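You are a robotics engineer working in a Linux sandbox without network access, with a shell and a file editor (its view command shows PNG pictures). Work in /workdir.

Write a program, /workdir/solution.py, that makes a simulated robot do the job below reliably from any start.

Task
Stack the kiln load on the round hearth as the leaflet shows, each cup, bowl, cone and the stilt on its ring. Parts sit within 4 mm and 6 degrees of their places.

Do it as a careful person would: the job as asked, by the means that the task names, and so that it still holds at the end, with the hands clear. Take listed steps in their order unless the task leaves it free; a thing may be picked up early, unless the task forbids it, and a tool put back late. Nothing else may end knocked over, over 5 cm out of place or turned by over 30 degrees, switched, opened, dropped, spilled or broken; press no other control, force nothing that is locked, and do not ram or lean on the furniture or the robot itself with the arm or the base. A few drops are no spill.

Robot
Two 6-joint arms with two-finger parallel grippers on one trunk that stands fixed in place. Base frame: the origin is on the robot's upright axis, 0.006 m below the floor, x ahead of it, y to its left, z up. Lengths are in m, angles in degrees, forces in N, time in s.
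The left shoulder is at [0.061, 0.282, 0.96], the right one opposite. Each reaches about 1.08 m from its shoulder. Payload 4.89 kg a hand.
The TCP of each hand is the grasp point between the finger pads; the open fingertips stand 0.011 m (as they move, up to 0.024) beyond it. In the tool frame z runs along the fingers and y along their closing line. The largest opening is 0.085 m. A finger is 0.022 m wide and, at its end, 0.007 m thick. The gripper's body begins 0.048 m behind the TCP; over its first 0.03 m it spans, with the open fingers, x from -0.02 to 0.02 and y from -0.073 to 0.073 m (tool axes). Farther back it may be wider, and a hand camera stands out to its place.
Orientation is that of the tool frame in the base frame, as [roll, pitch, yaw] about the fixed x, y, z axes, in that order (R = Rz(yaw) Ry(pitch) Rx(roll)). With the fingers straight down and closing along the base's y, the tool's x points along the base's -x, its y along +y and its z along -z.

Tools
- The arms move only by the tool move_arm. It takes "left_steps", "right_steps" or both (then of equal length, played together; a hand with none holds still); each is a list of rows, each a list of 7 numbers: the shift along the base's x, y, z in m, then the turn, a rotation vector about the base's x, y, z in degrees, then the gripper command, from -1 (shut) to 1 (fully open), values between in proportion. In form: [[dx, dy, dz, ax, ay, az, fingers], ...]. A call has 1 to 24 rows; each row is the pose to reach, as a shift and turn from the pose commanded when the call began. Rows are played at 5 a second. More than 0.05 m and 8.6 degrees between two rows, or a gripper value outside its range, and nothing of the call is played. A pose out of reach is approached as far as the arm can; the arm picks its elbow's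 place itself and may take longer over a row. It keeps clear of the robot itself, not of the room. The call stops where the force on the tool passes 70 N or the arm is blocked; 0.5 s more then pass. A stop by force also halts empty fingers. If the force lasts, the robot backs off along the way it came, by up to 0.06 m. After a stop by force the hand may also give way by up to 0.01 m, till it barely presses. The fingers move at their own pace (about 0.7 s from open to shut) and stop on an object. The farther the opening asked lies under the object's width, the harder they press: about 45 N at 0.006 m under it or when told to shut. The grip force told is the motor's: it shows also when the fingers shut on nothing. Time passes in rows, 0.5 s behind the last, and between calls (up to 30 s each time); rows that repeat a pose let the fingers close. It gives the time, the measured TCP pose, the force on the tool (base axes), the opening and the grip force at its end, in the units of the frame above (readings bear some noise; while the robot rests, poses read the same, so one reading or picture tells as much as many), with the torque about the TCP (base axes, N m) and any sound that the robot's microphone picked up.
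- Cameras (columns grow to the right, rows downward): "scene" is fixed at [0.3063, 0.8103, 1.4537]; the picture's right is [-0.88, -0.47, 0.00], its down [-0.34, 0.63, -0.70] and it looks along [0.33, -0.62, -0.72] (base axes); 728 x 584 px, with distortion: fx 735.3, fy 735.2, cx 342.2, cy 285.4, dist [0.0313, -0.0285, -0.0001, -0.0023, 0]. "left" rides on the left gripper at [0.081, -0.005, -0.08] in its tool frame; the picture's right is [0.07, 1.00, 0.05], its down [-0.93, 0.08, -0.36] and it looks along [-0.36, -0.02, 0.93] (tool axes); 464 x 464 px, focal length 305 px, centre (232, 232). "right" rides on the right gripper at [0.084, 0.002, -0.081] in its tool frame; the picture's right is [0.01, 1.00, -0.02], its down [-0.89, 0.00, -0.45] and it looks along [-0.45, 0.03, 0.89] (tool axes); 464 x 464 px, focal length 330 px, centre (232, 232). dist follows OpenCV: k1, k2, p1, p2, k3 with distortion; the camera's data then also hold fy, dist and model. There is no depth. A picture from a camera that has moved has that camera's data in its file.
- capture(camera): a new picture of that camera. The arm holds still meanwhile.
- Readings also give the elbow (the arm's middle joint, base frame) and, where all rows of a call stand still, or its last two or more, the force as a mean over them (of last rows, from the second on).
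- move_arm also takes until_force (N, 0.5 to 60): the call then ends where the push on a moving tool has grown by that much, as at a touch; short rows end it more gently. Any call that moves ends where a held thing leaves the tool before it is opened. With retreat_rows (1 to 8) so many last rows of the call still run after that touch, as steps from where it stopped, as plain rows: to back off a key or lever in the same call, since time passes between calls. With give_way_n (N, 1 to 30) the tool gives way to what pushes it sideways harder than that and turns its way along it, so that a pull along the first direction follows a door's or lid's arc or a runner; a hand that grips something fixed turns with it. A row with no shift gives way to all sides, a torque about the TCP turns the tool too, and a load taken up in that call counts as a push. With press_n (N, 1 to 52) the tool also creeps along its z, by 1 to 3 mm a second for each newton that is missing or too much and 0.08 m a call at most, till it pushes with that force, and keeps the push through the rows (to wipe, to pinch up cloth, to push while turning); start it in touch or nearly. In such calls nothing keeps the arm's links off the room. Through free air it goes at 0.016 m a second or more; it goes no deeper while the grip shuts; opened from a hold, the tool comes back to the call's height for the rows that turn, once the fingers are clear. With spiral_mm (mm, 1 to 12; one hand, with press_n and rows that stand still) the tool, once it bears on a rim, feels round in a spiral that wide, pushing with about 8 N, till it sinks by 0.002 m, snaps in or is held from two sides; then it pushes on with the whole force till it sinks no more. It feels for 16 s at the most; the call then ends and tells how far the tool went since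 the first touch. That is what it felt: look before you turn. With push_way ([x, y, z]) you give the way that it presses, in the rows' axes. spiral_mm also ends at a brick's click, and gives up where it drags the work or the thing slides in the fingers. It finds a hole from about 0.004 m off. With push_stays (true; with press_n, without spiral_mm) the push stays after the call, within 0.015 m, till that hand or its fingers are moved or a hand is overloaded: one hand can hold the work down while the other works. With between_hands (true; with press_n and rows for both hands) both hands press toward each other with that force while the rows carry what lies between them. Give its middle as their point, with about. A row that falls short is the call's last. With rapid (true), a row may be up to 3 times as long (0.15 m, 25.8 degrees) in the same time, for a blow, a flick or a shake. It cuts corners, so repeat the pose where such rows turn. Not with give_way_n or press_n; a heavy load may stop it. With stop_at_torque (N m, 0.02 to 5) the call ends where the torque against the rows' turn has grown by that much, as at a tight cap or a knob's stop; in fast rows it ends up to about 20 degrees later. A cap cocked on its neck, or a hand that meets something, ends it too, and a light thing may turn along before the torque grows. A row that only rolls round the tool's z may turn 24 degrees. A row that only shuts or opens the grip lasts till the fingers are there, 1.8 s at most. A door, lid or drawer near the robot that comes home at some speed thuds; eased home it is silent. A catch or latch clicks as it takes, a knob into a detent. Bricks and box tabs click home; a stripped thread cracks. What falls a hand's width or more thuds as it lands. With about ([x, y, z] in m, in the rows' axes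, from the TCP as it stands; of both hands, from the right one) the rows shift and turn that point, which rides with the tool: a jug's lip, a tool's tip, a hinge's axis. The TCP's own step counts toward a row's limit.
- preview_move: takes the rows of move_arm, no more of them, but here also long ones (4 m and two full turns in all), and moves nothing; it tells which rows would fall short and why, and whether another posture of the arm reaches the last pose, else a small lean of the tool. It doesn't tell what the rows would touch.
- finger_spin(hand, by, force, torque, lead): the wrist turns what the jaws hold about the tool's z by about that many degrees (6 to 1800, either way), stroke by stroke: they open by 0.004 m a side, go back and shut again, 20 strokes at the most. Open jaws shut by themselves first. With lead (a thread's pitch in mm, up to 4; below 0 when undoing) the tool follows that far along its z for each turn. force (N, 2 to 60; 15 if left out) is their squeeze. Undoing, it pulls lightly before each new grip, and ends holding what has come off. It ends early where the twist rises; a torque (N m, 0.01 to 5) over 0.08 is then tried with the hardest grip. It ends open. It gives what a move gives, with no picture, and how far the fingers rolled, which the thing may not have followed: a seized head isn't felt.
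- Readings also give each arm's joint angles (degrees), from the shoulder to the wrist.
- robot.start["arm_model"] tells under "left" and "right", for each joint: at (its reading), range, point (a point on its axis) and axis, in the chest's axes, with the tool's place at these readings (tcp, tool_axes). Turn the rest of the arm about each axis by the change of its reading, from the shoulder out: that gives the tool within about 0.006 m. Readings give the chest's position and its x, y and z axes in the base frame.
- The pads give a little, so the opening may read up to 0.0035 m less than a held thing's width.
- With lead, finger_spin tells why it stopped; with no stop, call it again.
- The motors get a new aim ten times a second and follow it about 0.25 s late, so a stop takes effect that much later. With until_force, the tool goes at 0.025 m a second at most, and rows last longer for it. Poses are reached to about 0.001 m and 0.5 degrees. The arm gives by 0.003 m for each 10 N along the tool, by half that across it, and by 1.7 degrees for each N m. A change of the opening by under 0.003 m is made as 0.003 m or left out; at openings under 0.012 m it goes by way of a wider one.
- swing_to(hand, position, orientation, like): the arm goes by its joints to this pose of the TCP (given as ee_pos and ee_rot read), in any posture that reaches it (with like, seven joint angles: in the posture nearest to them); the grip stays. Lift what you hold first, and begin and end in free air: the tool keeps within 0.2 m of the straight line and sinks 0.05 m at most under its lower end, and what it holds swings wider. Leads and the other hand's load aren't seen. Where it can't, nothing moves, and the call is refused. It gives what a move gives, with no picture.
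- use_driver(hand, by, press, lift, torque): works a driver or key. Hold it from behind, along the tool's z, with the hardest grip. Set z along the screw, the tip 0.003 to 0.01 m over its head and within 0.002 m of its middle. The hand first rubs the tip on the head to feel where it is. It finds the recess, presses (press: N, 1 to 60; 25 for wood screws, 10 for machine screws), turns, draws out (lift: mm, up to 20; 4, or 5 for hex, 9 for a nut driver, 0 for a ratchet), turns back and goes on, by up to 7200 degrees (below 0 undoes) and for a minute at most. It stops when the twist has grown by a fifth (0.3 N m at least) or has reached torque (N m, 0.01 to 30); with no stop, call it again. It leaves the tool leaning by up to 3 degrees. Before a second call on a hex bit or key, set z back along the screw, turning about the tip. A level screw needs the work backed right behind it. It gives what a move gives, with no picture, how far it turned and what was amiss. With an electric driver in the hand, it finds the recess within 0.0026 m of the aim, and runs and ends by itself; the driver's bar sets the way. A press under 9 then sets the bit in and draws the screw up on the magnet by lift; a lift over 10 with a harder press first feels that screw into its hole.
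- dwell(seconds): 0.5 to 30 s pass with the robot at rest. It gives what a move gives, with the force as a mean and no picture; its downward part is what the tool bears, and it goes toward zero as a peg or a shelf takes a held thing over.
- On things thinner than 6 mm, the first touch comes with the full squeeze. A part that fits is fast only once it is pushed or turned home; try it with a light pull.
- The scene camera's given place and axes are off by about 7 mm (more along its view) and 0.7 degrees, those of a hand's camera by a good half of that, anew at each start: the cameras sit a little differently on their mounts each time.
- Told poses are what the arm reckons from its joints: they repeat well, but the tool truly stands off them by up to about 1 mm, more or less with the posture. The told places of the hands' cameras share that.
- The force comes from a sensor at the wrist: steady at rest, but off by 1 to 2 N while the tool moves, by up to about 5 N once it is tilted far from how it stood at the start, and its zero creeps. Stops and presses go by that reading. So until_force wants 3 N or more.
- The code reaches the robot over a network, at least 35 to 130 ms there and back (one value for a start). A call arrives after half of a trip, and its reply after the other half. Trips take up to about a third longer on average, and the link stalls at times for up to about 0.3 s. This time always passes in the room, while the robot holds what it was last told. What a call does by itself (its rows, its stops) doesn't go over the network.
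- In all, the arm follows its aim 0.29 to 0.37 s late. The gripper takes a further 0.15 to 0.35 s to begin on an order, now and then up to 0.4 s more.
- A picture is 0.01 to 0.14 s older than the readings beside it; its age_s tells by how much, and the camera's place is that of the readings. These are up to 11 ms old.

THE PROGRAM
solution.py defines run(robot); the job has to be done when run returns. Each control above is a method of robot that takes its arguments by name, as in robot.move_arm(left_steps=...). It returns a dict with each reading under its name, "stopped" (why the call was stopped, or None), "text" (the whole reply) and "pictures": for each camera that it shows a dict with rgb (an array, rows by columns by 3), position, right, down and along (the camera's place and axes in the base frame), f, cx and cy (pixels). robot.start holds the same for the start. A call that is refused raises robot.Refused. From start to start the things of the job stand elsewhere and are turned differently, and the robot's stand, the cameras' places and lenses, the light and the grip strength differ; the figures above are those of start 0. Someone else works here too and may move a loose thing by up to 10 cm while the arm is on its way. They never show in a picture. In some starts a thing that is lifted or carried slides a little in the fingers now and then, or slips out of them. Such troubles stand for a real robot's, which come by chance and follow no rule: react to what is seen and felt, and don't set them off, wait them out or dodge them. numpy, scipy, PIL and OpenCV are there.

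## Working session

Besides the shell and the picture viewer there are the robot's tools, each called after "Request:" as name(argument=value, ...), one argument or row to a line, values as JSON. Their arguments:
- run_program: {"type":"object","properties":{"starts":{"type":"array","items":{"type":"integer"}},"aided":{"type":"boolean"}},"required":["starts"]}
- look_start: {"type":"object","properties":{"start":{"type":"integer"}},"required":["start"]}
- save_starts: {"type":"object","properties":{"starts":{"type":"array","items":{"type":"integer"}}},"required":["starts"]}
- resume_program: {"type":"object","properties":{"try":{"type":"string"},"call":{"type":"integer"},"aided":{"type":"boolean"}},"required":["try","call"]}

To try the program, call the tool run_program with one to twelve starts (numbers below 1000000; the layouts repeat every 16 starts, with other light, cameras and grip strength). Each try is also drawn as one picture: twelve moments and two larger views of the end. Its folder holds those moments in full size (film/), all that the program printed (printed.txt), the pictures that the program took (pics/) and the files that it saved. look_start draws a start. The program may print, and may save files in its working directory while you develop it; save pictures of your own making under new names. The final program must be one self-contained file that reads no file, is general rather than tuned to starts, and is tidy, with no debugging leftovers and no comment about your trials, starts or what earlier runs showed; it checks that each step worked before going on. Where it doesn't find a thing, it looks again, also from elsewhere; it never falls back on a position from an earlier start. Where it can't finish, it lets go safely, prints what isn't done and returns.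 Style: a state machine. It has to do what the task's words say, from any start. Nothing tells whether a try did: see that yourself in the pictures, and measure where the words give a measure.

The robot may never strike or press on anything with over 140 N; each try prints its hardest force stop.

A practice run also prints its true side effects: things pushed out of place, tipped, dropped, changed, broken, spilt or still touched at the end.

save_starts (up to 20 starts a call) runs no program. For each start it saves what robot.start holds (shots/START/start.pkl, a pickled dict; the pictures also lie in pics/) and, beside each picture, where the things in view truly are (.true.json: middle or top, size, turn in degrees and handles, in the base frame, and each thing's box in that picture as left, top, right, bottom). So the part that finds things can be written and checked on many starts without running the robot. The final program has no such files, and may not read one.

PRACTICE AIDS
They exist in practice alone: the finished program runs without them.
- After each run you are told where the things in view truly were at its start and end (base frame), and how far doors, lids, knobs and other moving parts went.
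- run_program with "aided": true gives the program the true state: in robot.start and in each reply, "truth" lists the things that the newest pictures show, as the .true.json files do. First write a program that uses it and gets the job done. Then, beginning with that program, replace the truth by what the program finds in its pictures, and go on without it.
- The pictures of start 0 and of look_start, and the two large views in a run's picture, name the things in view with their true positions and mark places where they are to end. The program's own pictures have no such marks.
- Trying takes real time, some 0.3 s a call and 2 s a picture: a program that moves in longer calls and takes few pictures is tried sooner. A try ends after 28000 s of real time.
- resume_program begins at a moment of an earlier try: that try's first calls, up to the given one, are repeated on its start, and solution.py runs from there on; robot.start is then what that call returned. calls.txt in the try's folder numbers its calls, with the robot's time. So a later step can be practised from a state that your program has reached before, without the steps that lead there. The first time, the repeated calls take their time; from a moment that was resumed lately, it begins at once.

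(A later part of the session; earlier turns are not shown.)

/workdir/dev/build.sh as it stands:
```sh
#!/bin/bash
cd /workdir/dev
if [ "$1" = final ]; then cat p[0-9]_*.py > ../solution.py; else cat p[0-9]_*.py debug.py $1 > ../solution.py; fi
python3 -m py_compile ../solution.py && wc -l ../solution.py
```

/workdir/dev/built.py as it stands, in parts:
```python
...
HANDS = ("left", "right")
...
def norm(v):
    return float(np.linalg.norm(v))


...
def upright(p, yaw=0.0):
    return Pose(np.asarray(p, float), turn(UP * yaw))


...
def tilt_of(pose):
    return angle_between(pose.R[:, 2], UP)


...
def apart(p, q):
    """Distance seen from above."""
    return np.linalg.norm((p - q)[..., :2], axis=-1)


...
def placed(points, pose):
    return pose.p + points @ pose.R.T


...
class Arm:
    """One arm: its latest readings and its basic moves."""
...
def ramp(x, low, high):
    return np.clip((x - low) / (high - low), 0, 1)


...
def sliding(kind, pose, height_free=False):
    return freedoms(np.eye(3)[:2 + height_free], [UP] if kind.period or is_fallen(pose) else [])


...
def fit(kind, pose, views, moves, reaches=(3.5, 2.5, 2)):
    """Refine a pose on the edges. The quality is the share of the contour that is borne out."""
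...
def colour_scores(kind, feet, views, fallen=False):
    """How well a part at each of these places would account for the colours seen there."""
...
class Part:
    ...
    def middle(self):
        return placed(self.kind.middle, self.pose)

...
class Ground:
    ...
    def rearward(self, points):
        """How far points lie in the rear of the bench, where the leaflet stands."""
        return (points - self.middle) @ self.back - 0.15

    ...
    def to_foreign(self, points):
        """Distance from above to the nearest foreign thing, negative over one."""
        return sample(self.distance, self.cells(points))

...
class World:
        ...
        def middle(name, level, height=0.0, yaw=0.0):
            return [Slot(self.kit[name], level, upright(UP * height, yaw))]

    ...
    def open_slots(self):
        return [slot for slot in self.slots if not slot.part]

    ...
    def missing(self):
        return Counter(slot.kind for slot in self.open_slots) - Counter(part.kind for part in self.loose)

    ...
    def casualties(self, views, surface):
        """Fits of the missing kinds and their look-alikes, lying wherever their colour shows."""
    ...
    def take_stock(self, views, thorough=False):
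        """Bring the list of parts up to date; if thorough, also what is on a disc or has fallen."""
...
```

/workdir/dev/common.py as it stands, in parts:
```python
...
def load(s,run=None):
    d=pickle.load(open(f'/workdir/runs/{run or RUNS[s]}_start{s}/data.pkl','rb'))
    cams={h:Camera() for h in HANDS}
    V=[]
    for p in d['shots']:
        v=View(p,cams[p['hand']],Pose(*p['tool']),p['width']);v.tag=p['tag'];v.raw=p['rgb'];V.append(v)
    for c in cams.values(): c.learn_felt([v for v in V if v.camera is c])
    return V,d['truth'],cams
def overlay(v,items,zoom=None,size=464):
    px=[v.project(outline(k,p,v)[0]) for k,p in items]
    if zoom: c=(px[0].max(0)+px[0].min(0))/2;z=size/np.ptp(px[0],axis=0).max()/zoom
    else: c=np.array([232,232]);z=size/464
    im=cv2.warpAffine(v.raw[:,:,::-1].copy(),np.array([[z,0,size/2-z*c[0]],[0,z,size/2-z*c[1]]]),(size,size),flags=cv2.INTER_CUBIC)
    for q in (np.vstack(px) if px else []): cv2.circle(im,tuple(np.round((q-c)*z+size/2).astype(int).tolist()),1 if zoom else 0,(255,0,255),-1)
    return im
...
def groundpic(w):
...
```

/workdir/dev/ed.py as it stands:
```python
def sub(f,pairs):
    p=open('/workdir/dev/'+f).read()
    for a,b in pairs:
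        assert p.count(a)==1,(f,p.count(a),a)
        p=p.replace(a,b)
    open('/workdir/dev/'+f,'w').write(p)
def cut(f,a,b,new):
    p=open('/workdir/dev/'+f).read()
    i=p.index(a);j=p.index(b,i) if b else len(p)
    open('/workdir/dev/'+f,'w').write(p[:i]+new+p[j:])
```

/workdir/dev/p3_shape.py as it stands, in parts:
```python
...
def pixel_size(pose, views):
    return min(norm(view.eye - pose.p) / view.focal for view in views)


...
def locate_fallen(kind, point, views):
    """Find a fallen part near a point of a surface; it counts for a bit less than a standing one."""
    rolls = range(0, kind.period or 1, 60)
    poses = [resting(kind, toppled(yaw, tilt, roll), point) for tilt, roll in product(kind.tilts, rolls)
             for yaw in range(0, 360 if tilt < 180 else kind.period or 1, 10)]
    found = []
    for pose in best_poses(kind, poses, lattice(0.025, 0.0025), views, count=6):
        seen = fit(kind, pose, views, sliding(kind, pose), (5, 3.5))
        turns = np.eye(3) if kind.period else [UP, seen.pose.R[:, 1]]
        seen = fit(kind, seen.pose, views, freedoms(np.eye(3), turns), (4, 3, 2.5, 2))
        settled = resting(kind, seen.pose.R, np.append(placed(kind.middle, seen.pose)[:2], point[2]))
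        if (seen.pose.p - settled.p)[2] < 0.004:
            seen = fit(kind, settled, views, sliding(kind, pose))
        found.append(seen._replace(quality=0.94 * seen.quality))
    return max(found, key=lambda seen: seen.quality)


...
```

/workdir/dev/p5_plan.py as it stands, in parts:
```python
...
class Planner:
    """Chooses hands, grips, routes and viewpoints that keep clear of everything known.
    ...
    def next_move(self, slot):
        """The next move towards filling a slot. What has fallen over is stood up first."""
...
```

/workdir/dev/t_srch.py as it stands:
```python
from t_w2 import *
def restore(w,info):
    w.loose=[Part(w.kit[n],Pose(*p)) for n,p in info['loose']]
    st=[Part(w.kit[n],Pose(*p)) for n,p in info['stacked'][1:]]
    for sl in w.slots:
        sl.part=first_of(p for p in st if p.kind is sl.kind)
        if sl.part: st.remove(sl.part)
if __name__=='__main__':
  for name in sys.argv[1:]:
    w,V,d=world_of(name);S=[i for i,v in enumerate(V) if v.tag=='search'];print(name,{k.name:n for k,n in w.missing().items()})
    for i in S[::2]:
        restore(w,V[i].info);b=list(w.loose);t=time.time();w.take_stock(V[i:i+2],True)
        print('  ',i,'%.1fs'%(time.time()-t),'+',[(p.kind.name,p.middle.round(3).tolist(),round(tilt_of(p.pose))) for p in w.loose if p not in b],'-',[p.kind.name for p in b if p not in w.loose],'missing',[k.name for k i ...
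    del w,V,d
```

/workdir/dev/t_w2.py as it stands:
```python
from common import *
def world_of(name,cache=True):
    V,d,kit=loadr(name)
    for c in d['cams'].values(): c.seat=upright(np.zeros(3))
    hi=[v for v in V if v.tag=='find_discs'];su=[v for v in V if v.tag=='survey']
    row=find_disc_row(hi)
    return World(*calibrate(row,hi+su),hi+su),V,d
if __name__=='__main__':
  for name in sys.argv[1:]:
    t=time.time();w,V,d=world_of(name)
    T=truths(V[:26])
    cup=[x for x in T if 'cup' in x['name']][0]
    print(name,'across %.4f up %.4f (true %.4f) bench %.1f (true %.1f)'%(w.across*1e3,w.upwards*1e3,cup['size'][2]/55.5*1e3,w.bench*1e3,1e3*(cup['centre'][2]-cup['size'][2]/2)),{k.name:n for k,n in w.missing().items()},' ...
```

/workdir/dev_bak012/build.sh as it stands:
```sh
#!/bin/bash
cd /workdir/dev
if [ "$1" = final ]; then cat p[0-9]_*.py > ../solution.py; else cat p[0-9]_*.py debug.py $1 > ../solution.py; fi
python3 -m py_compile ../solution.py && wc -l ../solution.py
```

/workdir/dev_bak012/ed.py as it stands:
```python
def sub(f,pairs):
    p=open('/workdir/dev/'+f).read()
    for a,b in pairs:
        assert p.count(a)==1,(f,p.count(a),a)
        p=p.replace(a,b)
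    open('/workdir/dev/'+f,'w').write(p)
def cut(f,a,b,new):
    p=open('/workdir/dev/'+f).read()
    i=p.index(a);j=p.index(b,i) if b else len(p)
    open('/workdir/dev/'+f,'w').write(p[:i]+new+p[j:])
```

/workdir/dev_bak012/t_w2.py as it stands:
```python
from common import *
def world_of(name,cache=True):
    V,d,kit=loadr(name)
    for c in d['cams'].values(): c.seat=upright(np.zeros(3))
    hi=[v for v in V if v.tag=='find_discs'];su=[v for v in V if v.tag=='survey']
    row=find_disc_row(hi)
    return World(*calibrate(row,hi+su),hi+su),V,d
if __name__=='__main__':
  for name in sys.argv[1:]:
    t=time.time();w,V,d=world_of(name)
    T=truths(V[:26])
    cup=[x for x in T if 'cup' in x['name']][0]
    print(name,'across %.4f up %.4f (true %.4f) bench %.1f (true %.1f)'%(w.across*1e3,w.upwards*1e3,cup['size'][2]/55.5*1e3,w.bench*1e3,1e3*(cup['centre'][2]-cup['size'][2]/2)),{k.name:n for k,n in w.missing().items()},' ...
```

```bash
cd /workdir/dev && grep -B3 'fit drift.*q0.50' ../runs/01[57]_start*/log.txt | cut -c1-170; cat > /tmp/t.py <<'EOF'
import sys; sys.path.insert(0,'/workdir/dev')
from t_srch import *
w,V,d=world_of('017_start1')
restore(w,V[119].info);w.take_stock(V[119:121],True)
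p=w.loose[-1];print(p.kind.name,tilt_of(p.pose),w.ground.rearward(p.middle),w.ground.to_foreign(p.middle[None]),fit(p.kind,p.pose,V[119:121],sliding(p.kind,p.pose)).quality,[norm(v.eye-p.middle) for v in V[119:121]])
g=cv2.resize(groundpic(w),(464,464))
cv2.imwrite('/tmp/o.png',np.vstack([np.hstack([overlay(v,[(p.kind,p.pose)]) for v in V[119:121]]+[g]),np.hstack([overlay(v,[(p.kind,p.pose)],zoom=3) for v in V[119:121]]+[g*0])]))
EOF
OMP_NUM_THREADS=1 python3 /tmp/t.py
```

```text
../runs/017_start3/log.txt-1151.4       #439 move_arm r 19  [881.5,-231.0,929.5] F [0.5, -0.3, 0.0] w 0.0091 41.1
../runs/017_start3/log.txt-1151.4 SET_DOWN stilt right slot
../runs/017_start3/log.txt-1151.4     pic 112 #440
../runs/017_start3/log.txt:1151.4     fit drift shelf q0.50 [4.8,1.4,0.0] [0. 0. 0.]
stilt 81.64894534525757 0.15825000216297277 [0.0342] 0.6319078405288976 [0.630227671220619, 0.5919570684176302]
```

View /tmp/o.png

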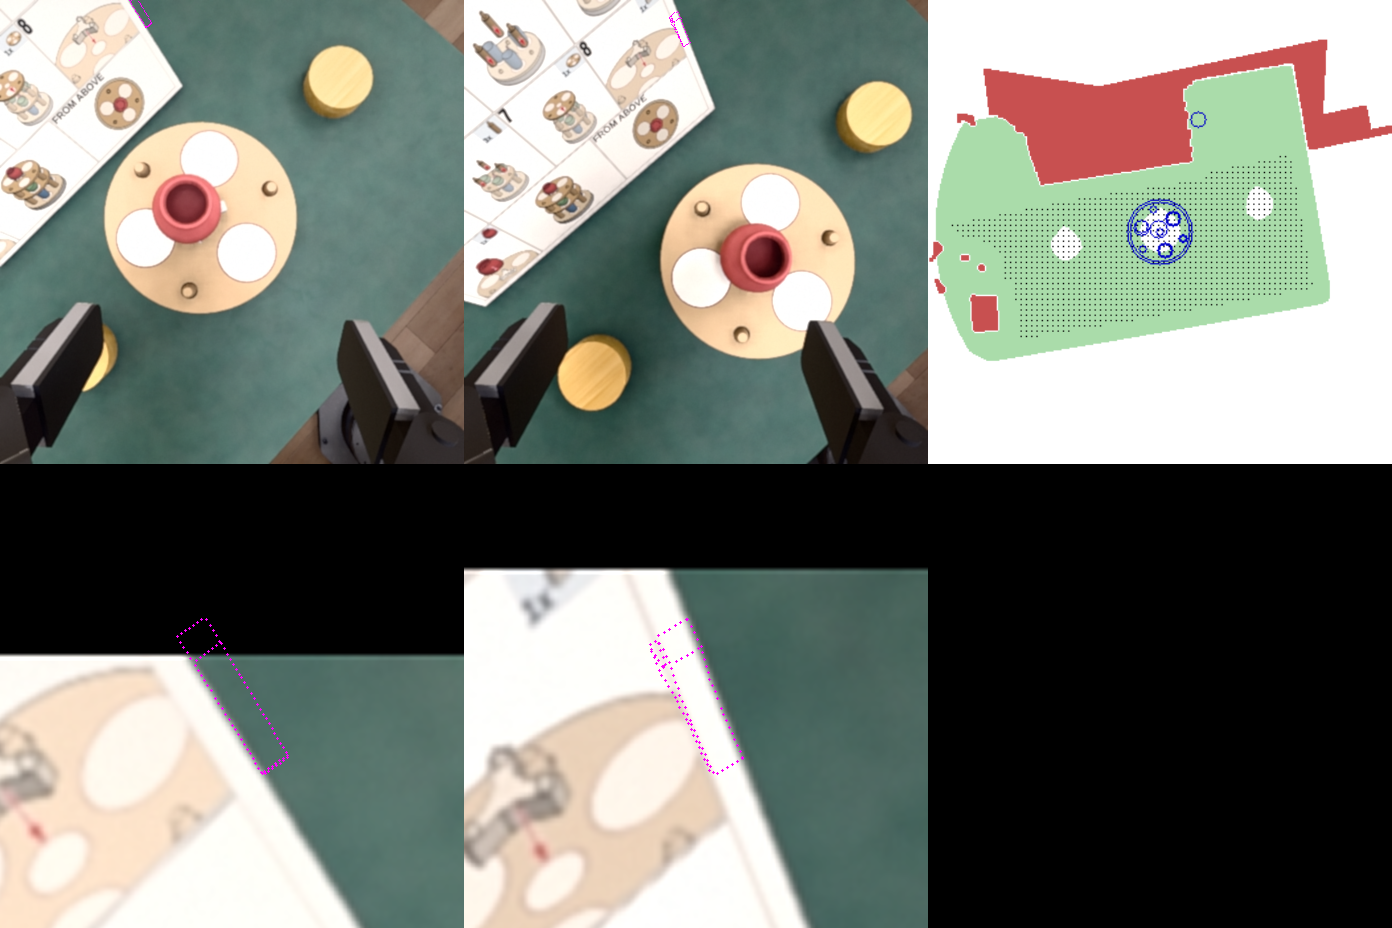

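```bash
cd /workdir/dev && cat > /tmp/t.py <<'EOF'
import sys; sys.path.insert(0,'/workdir/dev')
from t_srch import *
w,V,d=world_of('017_start1')
st=pickle.load(open('/workdir/shots/1/start.pkl','rb'));st.setdefault('stopped',None)
class R: start=st
P=Planner({h:Arm(R,h) for h in HANDS});P.world=w
g=w.ground;g.standing_room=g.standing_room[g.rearward(g.standing_room)<0.1]
for i in (119,121):
    restore(w,V[119].info);w.take_stock(V[i:i+2],True)
    print([str(s) for s in w.open_slots],[(p.kind.name,p.pose.p) for p in w.loose],w.missing())
    m=P.next_move(w.open_slots[0]);print(m and (m.part.kind.name,m.hand,m.cost,str(m.slot)))
EOF
OMP_NUM_THREADS=1 python3 /tmp/t.py; sed -n 286,404p p5_plan.py
```

```text
['pot over the upper shelf'] [('pot', array([0.8806, 0.0699, 0.9737]))] Counter()
('pot', 'left', np.float64(0.7050008823414606), 'pot over the upper shelf')
['stilt over the upper shelf', 'pot over the upper shelf'] [('pot', array([0.881 , 0.0697, 0.9737])), ('stilt', array([1.0325, 0.3384, 0.7812]))] Counter()
None
        for grip, arm in product(grips, self.arms.values()):
            if partners is None or (arm.hand, grip.key) in partners:
                best = first_of(stance(arm, grip, opening) for opening in grip.openings)
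                if best:
                    found.setdefault((arm.hand, grip.key), []).append(best)
        return found

    @staticmethod
    def grips(part, pose, putting):
        kind = part.kind
        if isinstance(kind, Kind):
            return [*side_grips(kind, pose, is_fallen(part.pose)), *end_grips(kind, pose)]
        if putting:
            return shelf_grips(kind, pose, [90], kind.width + 2 * SHELF_PLAY)
        return shelf_grips(kind, pose, SHELF_LEANS, SHELF_ENTRY_OPENING)

    def takes(self, part, pose, pinned, partners=None, foreseen=()):
        return self.stances(part, pose, self.grips(part, pose, False), pinned, False, partners, foreseen)

    def puts(self, part, pose, pinned, partners=None):
        return self.stances(part, pose, self.grips(part, pose, True), pinned, True, partners)

    @staticmethod
    def pair(part, goal, slot, takes, puts):
        """The cheapest move that takes and puts a part with one grip, or None."""
        return cheapest(Move(part, goal, slot, key[0], take, put,
                             take.cost + put.cost + ((take.joints[5] - put.joints[5]) / 200) ** 2)
                        for key in takes for take, put in product(takes[key], puts.get(key, [])))

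    def columns_without(self, part):
        world = self.world
        return np.array([column for other in world.stacked + world.loose if other is not part
                         for column in other.columns()] + world.stands)

    def free_spots(self, part, near, keep_clear=None):
        """Bare places on the bench with room for the fingers, nearest first."""
        world = self.world
        spots, columns = world.ground.parking_room, self.columns_without(part)
        room = (apart(spots[:, None, :2], columns[:, :2]) - columns[:, 2]).min(axis=1)
        if keep_clear is not None:
            low = keep_clear[keep_clear[:, 2] - keep_clear[:, 3] < world.bench + part.kind.height + 0.03]
            room = np.minimum(room, (apart(spots[:, None], low[:, :3]) - low[:, 3]).min(axis=1, initial=1))
        spots = spots[room > max(part.kind.radius, is_fallen(part.pose) * part.kind.height / 2) + 0.025]
        chosen, shunned = [], [bad.p for bad in self.mishaps]
        for spot in spots[np.argsort(apart(spots, near))]:
            if len(chosen) < 14 and all(apart(spot, other) > 0.05 for other in chosen + shunned):
                chosen.append(spot)
        return chosen

    def set_aside(self, part, spots, pinned=None):
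        """A move that takes a part, just as it stands or lies, to the first of the spots that suits."""
        fixed = set(self.world.loose)
        takes = self.takes(part, part.pose, fixed if pinned is None else pinned)
        goals = [resting(part.kind, part.pose.R, spot) for spot in spots if takes]
        return first_of(self.pair(part, goal, None, takes, self.puts(part, goal, fixed, takes)) for goal in goals)

    def fetch_out(self):
        """A move that brings forward a part which the grown stack would hem in, or None."""
        world = self.world
        hearth = world.hearth.pose.p
        shadow = balls(np.array([hearth, hearth + 0.25 * world.back]), [0.11, 0.25])

        def ease(part, foreseen):
            takes = self.takes(part, part.pose, set(), foreseen=foreseen)
            return min((take.cost for options in takes.values() for take in options), default=100)

        for part in world.loose:
            level = max(slot.level for slot in world.slots if slot.kind is part.kind)
            if level and isinstance(part.kind, Kind) and apart(part.middle, hearth) < 0.22:
                height = sum(world.kit[name].height for name in ("tall prop", "short prop"))
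                if part.kind.name == "cone":
                    height = world.kit["tall prop"].height
                stack = (*hearth[:2], world.kit["shelf"].radius, hearth[2] + height)
                if ease(part, [stack]) > ease(part, []) + 1.5:
                    aside = self.set_aside(part, self.free_spots(part, hearth - 0.22 * world.back, shadow))
                    if aside:
                        return aside
        return None

    def handy_spots(self, part, hands):
        """Free spots between a part and where these hands move most freely."""
        handy = np.array([0.55, 0.4 * np.mean([SIDE[hand] for hand in hands or HANDS]), 0])
        return self.free_spots(part, (part.middle + 2 * handy) / 3)

    def relay(self, part, pinned, puts):
        """A move to a spot from which another grip or the other hand can finish. Shelves go on a stand."""
        takes = self.takes(part, part.pose, pinned)
        if isinstance(part.kind, Disc):
            spots, ways_down = self.world.free_stands(part), self.takes
        else:
            hands = {hand for hand, _ in takes} & {hand for hand, _ in puts}
            spots, ways_down = self.handy_spots(part, hands), self.puts

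        def via(goal):
            first = self.pair(part, goal, None, takes, ways_down(part, goal, pinned, takes))
            second = first and self.pair(part, None, None, self.takes(part, goal, pinned, puts), puts)
            return second and first._replace(cost=first.cost + second.cost)

        yaws = np.linspace(0, part.kind.period, 8, endpoint=False) if part.kind.period else [0]
        return first_of(cheapest(via(upright(spot, yaw)) for yaw in yaws) for spot in spots if takes)

    def shove(self, part, pinned):
        """A move that pushes a hemmed-in, lying part lengthwise to where it can be gripped."""
        world = self.world
        columns = self.columns_without(part)

        def gaps(shift):
            body = balls(part.spine + shift, part.kind.radius)
            return np.append(column_gaps(body, columns), world.ground.foreign_gap(body))

        def push(angle):
            way = heading(azimuth(part.pose.R[:, 2]) + angle)
            starts = ends = self.stances(part, part.pose, push_grips(part.kind, part.pose, way), pinned, False)
            for distance in np.arange(0.02, 0.15, 0.02):
                goal = shifted(part.pose, distance * way)
                ends = self.stances(part, goal, push_grips(part.kind, goal, way), pinned, False, ends)
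                if (not ends or np.any(gaps(distance * way) < np.minimum(gaps(0), 0.005) - 0.002)
                        or apart(world.ground.parking_room, part.middle + distance * way).min() > 0.04):
                    return None
```

```bash
cd /workdir/dev && grep -E 'world|FOUND|LOST' ../runs/017_start1/log.txt; cat > /tmp/t.py <<'EOF'
import sys; sys.path.insert(0,'/workdir/dev')
from t_srch import *
w,V,d=world_of('017_start1');print(w.across,w.upwards,w.bench,d['world']['across'],d['world']['upwards'],d['world']['bench'],w.missing())
for i in range(121,141,2):
    restore(w,V[i].info);S=w.casualties(V[i:i+2],w.ground.standing_room)
    for s in S:
        m=placed(s.kind.middle,s.pose);b=np.append(m[:2],w.bench)[None]
        if s.quality>0.55: print(i,s.kind.name,m,round(tilt_of(s.pose)),'q%.2f'%s.quality,'room %.3f'%apart(w.ground.standing_room,m).min(),'for %.3f'%w.ground.to_foreign(m[None])[0],[round(float(colour_scores(s.kind,b,[v],True)[0]),2) for v in V[i:i+2]],[round(norm(v.eye-m),2) for v in V[i:i+2]])
EOF
OMP_NUM_THREADS=1 python3 /tmp/t.py; grep -h 'FOUND stilt' ../runs/*/log.txt | awk '{print $NF}' | sort | uniq -c
```

```text
  99.7   world [927.9,123.7,792.6] yaw 8.6 [109.4,113.8,758.5] missing {}
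1025.0    >> LOST shelf [828.8,341.2,807.6]
1048.4    >> FOUND shelf [828.7,341.4,807.5] t0
1216.3    >> LOST pot [880.9,70.7,998.5]
1230.9    >> LOST stilt [873.1,64.1,964.8]
1230.9    >> FOUND pot [880.6,69.9,998.5] t0
0.0010942936231202807 0.0011373510118543922 0.7585155539531785 0.001094294847659932 0.0011382449536030922 0.7584912595947284 Counter()
121 stilt [1.0569 0.2328 0.7856] 89 q0.58 room 0.014 for -0.011 [0.42, 0.35] [0.56, 0.52]
121 stilt [1.0568 0.2335 0.7856] 89 q0.60 room 0.014 for -0.011 [0.43, 0.36] [0.56, 0.52]
121 stilt [1.076  0.2029 0.7854] 90 q0.59 room 0.030 for -0.026 [0.21, 0.27] [0.56, 0.52]
121 stilt [ 1.2062 -0.0516  0.7874] 82 q0.60 room 0.000 for 0.033 [0.02, 0.66] [0.62, 0.58]
121 stilt [1.024  0.3371 0.779 ] 104 q0.67 room 0.002 for 0.007 [0.69, 0.47] [0.6, 0.55]
     15 t0
      1 t100
      1 t176
      1 t177
      1 t179
      1 t73
      1 t80
      2 t85
      1 t90
      1 t96
```

```bash
cd /workdir/dev && cat > /tmp/e5.py <<'EOF'
import sys; sys.path.insert(0,'/workdir/dev')
from ed import *
sub('p3_shape.py',[
('''    """Find a fallen part near a point of a surface; it counts for a bit less than a standing one."""
''','''    """Find a fallen part near a point of a surface.

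    With so many poses to choose from, a fit counts for less than a standing one, above all from afar.
    """
    trust = 0.94 * ramp(pixel_size(upright(point), views), 0.004, 0.0015)
'''),
('''quality=0.94 * seen.quality''','''quality=trust * seen.quality'''),
])
EOF
python3 /tmp/e5.py; export OMP_NUM_THREADS=1; python3 -c "import common"; sed -i 's/for i in S\[::2\]:/for i in S[:16:2]:/' t_srch.py
(timeout 560 python3 t_srch.py 017_start1 014_start24 014_start25 014_start35 015_start45 > /tmp/a.txt 2>&1 &
timeout 560 python3 t_srch.py 013_start20 014_start28 014_start29 014_start31 017_start0 > /tmp/b.txt 2>&1; wait); cat /tmp/a.txt /tmp/b.txt | cut -c1-130
```

```text
017_start1 {}
   102 11.1s + [('shelf', [0.829, 0.341, 0.808], 0)] - [] missing []
   119 18.9s + [('pot', [0.881, 0.07, 0.998], 0)] - [] missing []
   121 14.6s + [] - [] missing ['stilt']
   123 7.5s + [] - [] missing ['stilt']
   125 4.5s + [] - [] missing ['stilt']
   127 1.5s + [] - [] missing ['stilt']
   129 0.9s + [] - [] missing ['stilt']
   131 0.6s + [] - [] missing ['stilt']
014_start24 {}
   28 9.3s + [('cone', [0.666, -0.165, 0.724], 94)] - [] missing []
   72 3.2s + [('bowl', [0.556, -0.397, 0.731], 179)] - [] missing []
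   77 6.5s + [('bowl', [0.627, -0.093, 0.731], 0)] - [] missing []
   110 7.5s + [('stilt', [0.836, 0.05, 0.722], 0)] - [] missing []
014_start25 {}
   32 4.8s + [('cup', [0.829, 0.013, 0.669], 88)] - [] missing []
   37 3.5s + [('cup', [0.729, 0.007, 0.669], 85)] - [] missing []
   88 4.3s + [('bowl', [0.765, -0.304, 0.664], 176)] - [] missing []
   93 6.9s + [('bowl', [0.794, -0.084, 0.662], 0)] - [] missing []
   118 5.1s + [('stilt', [0.87, -0.171, 0.654], 0)] - [] missing []
014_start35 {'cone': 1}
   30 21.8s + [('cone', [0.841, 0.027, 0.72], 0)] - [] missing []
   38 4.3s + [('cup', [0.828, 0.098, 0.726], 0)] - [] missing []
   75 5.8s + [('bowl', [0.669, -0.536, 0.721], 72)] - [] missing []
   115 2.5s + [('pot', [0.733, -0.187, 0.72], 0)] - [] missing []
015_start45 {}
   28 3.7s + [('cone', [0.823, 0.101, 0.801], 0)] - [] missing []
   48 4.5s + [('tall prop', [0.657, 0.196, 0.824], 0)] - [] missing []
   89 8.2s + [('short prop', [0.712, 0.233, 0.791], 90)] - [] missing []
   98 18.7s + [] - [] missing ['short prop']
   100 18.5s + [('short prop', [0.918, 0.031, 0.932], 0)] - [] missing []
   104 2.6s + [('short prop', [0.768, -0.323, 0.817], 0)] - [] missing []
013_start20 {}
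   27 6.7s + [('cone', [0.761, -0.475, 0.812], 90)] - [] missing []
   35 5.4s + [('cup', [0.664, -0.567, 0.823], 89)] - [] missing []
   65 12.2s + [('tall prop', [0.985, 0.22, 0.846], 0)] - [] missing []
   77 2.2s + [] - [] missing []
   79 2.3s + [] - [] missing []
014_start28 {}
   38 6.1s + [('cup', [0.732, -0.273, 0.744], 88)] - [] missing []
   78 7.6s + [('bowl', [0.901, 0.156, 0.739], 178)] - [] missing []
   83 6.1s + [('bowl', [0.789, 0.01, 0.738], 0)] - [] missing []
   112 2.6s + [('pot', [0.745, -0.125, 0.743], 0)] - [] missing []
014_start29 {}
   32 3.1s + [('cup', [0.706, 0.093, 0.801], 88)] - [] missing []
   83 4.6s + [('bowl', [0.791, -0.377, 0.797], 178)] - [] missing []
   88 6.0s + [('bowl', [0.661, -0.116, 0.796], 0)] - [] missing []
   113 4.7s + [('stilt', [0.741, -0.108, 0.787], 0)] - [] missing []
014_start31 {}
   36 6.5s + [('cup', [0.702, -0.101, 0.787], 88)] - [] missing []
   72 5.2s + [('bowl', [0.556, -0.437, 0.782], 178)] - [] missing []
   77 6.6s + [('bowl', [0.639, -0.085, 0.781], 0)] - [] missing []
   117 4.2s + [('pot', [0.758, -0.017, 0.786], 0)] - [] missing []
017_start0 {}
   54 4.0s + [('tall prop', [0.567, 0.34, 0.721], 0)] - [] missing []
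   114 9.5s + [('shelf', [0.837, 0.442, 0.722], 0)] - [] missing []
   127 2.9s + [('pot', [0.623, 0.495, 0.699], 0)] - [] missing []
```

```bash
cd /workdir/dev && ./build.sh final && md5sum ../solution.py && grep -n -i -E 'debug|truth|open\(|pickle|start [0-9]|layout|trial run' ../solution.py; python3 -c "print([s%16 for s in (1600,2417,3330,4163,5124,6407,7209,8011,9612,10413,11214,12015)])"
```

```text
2354 ../solution.py
4d4ccf5d95f0c271c6b53fa89d2869e5  ../solution.py
[0, 1, 2, 3, 4, 7, 9, 11, 12, 13, 14, 15]
```

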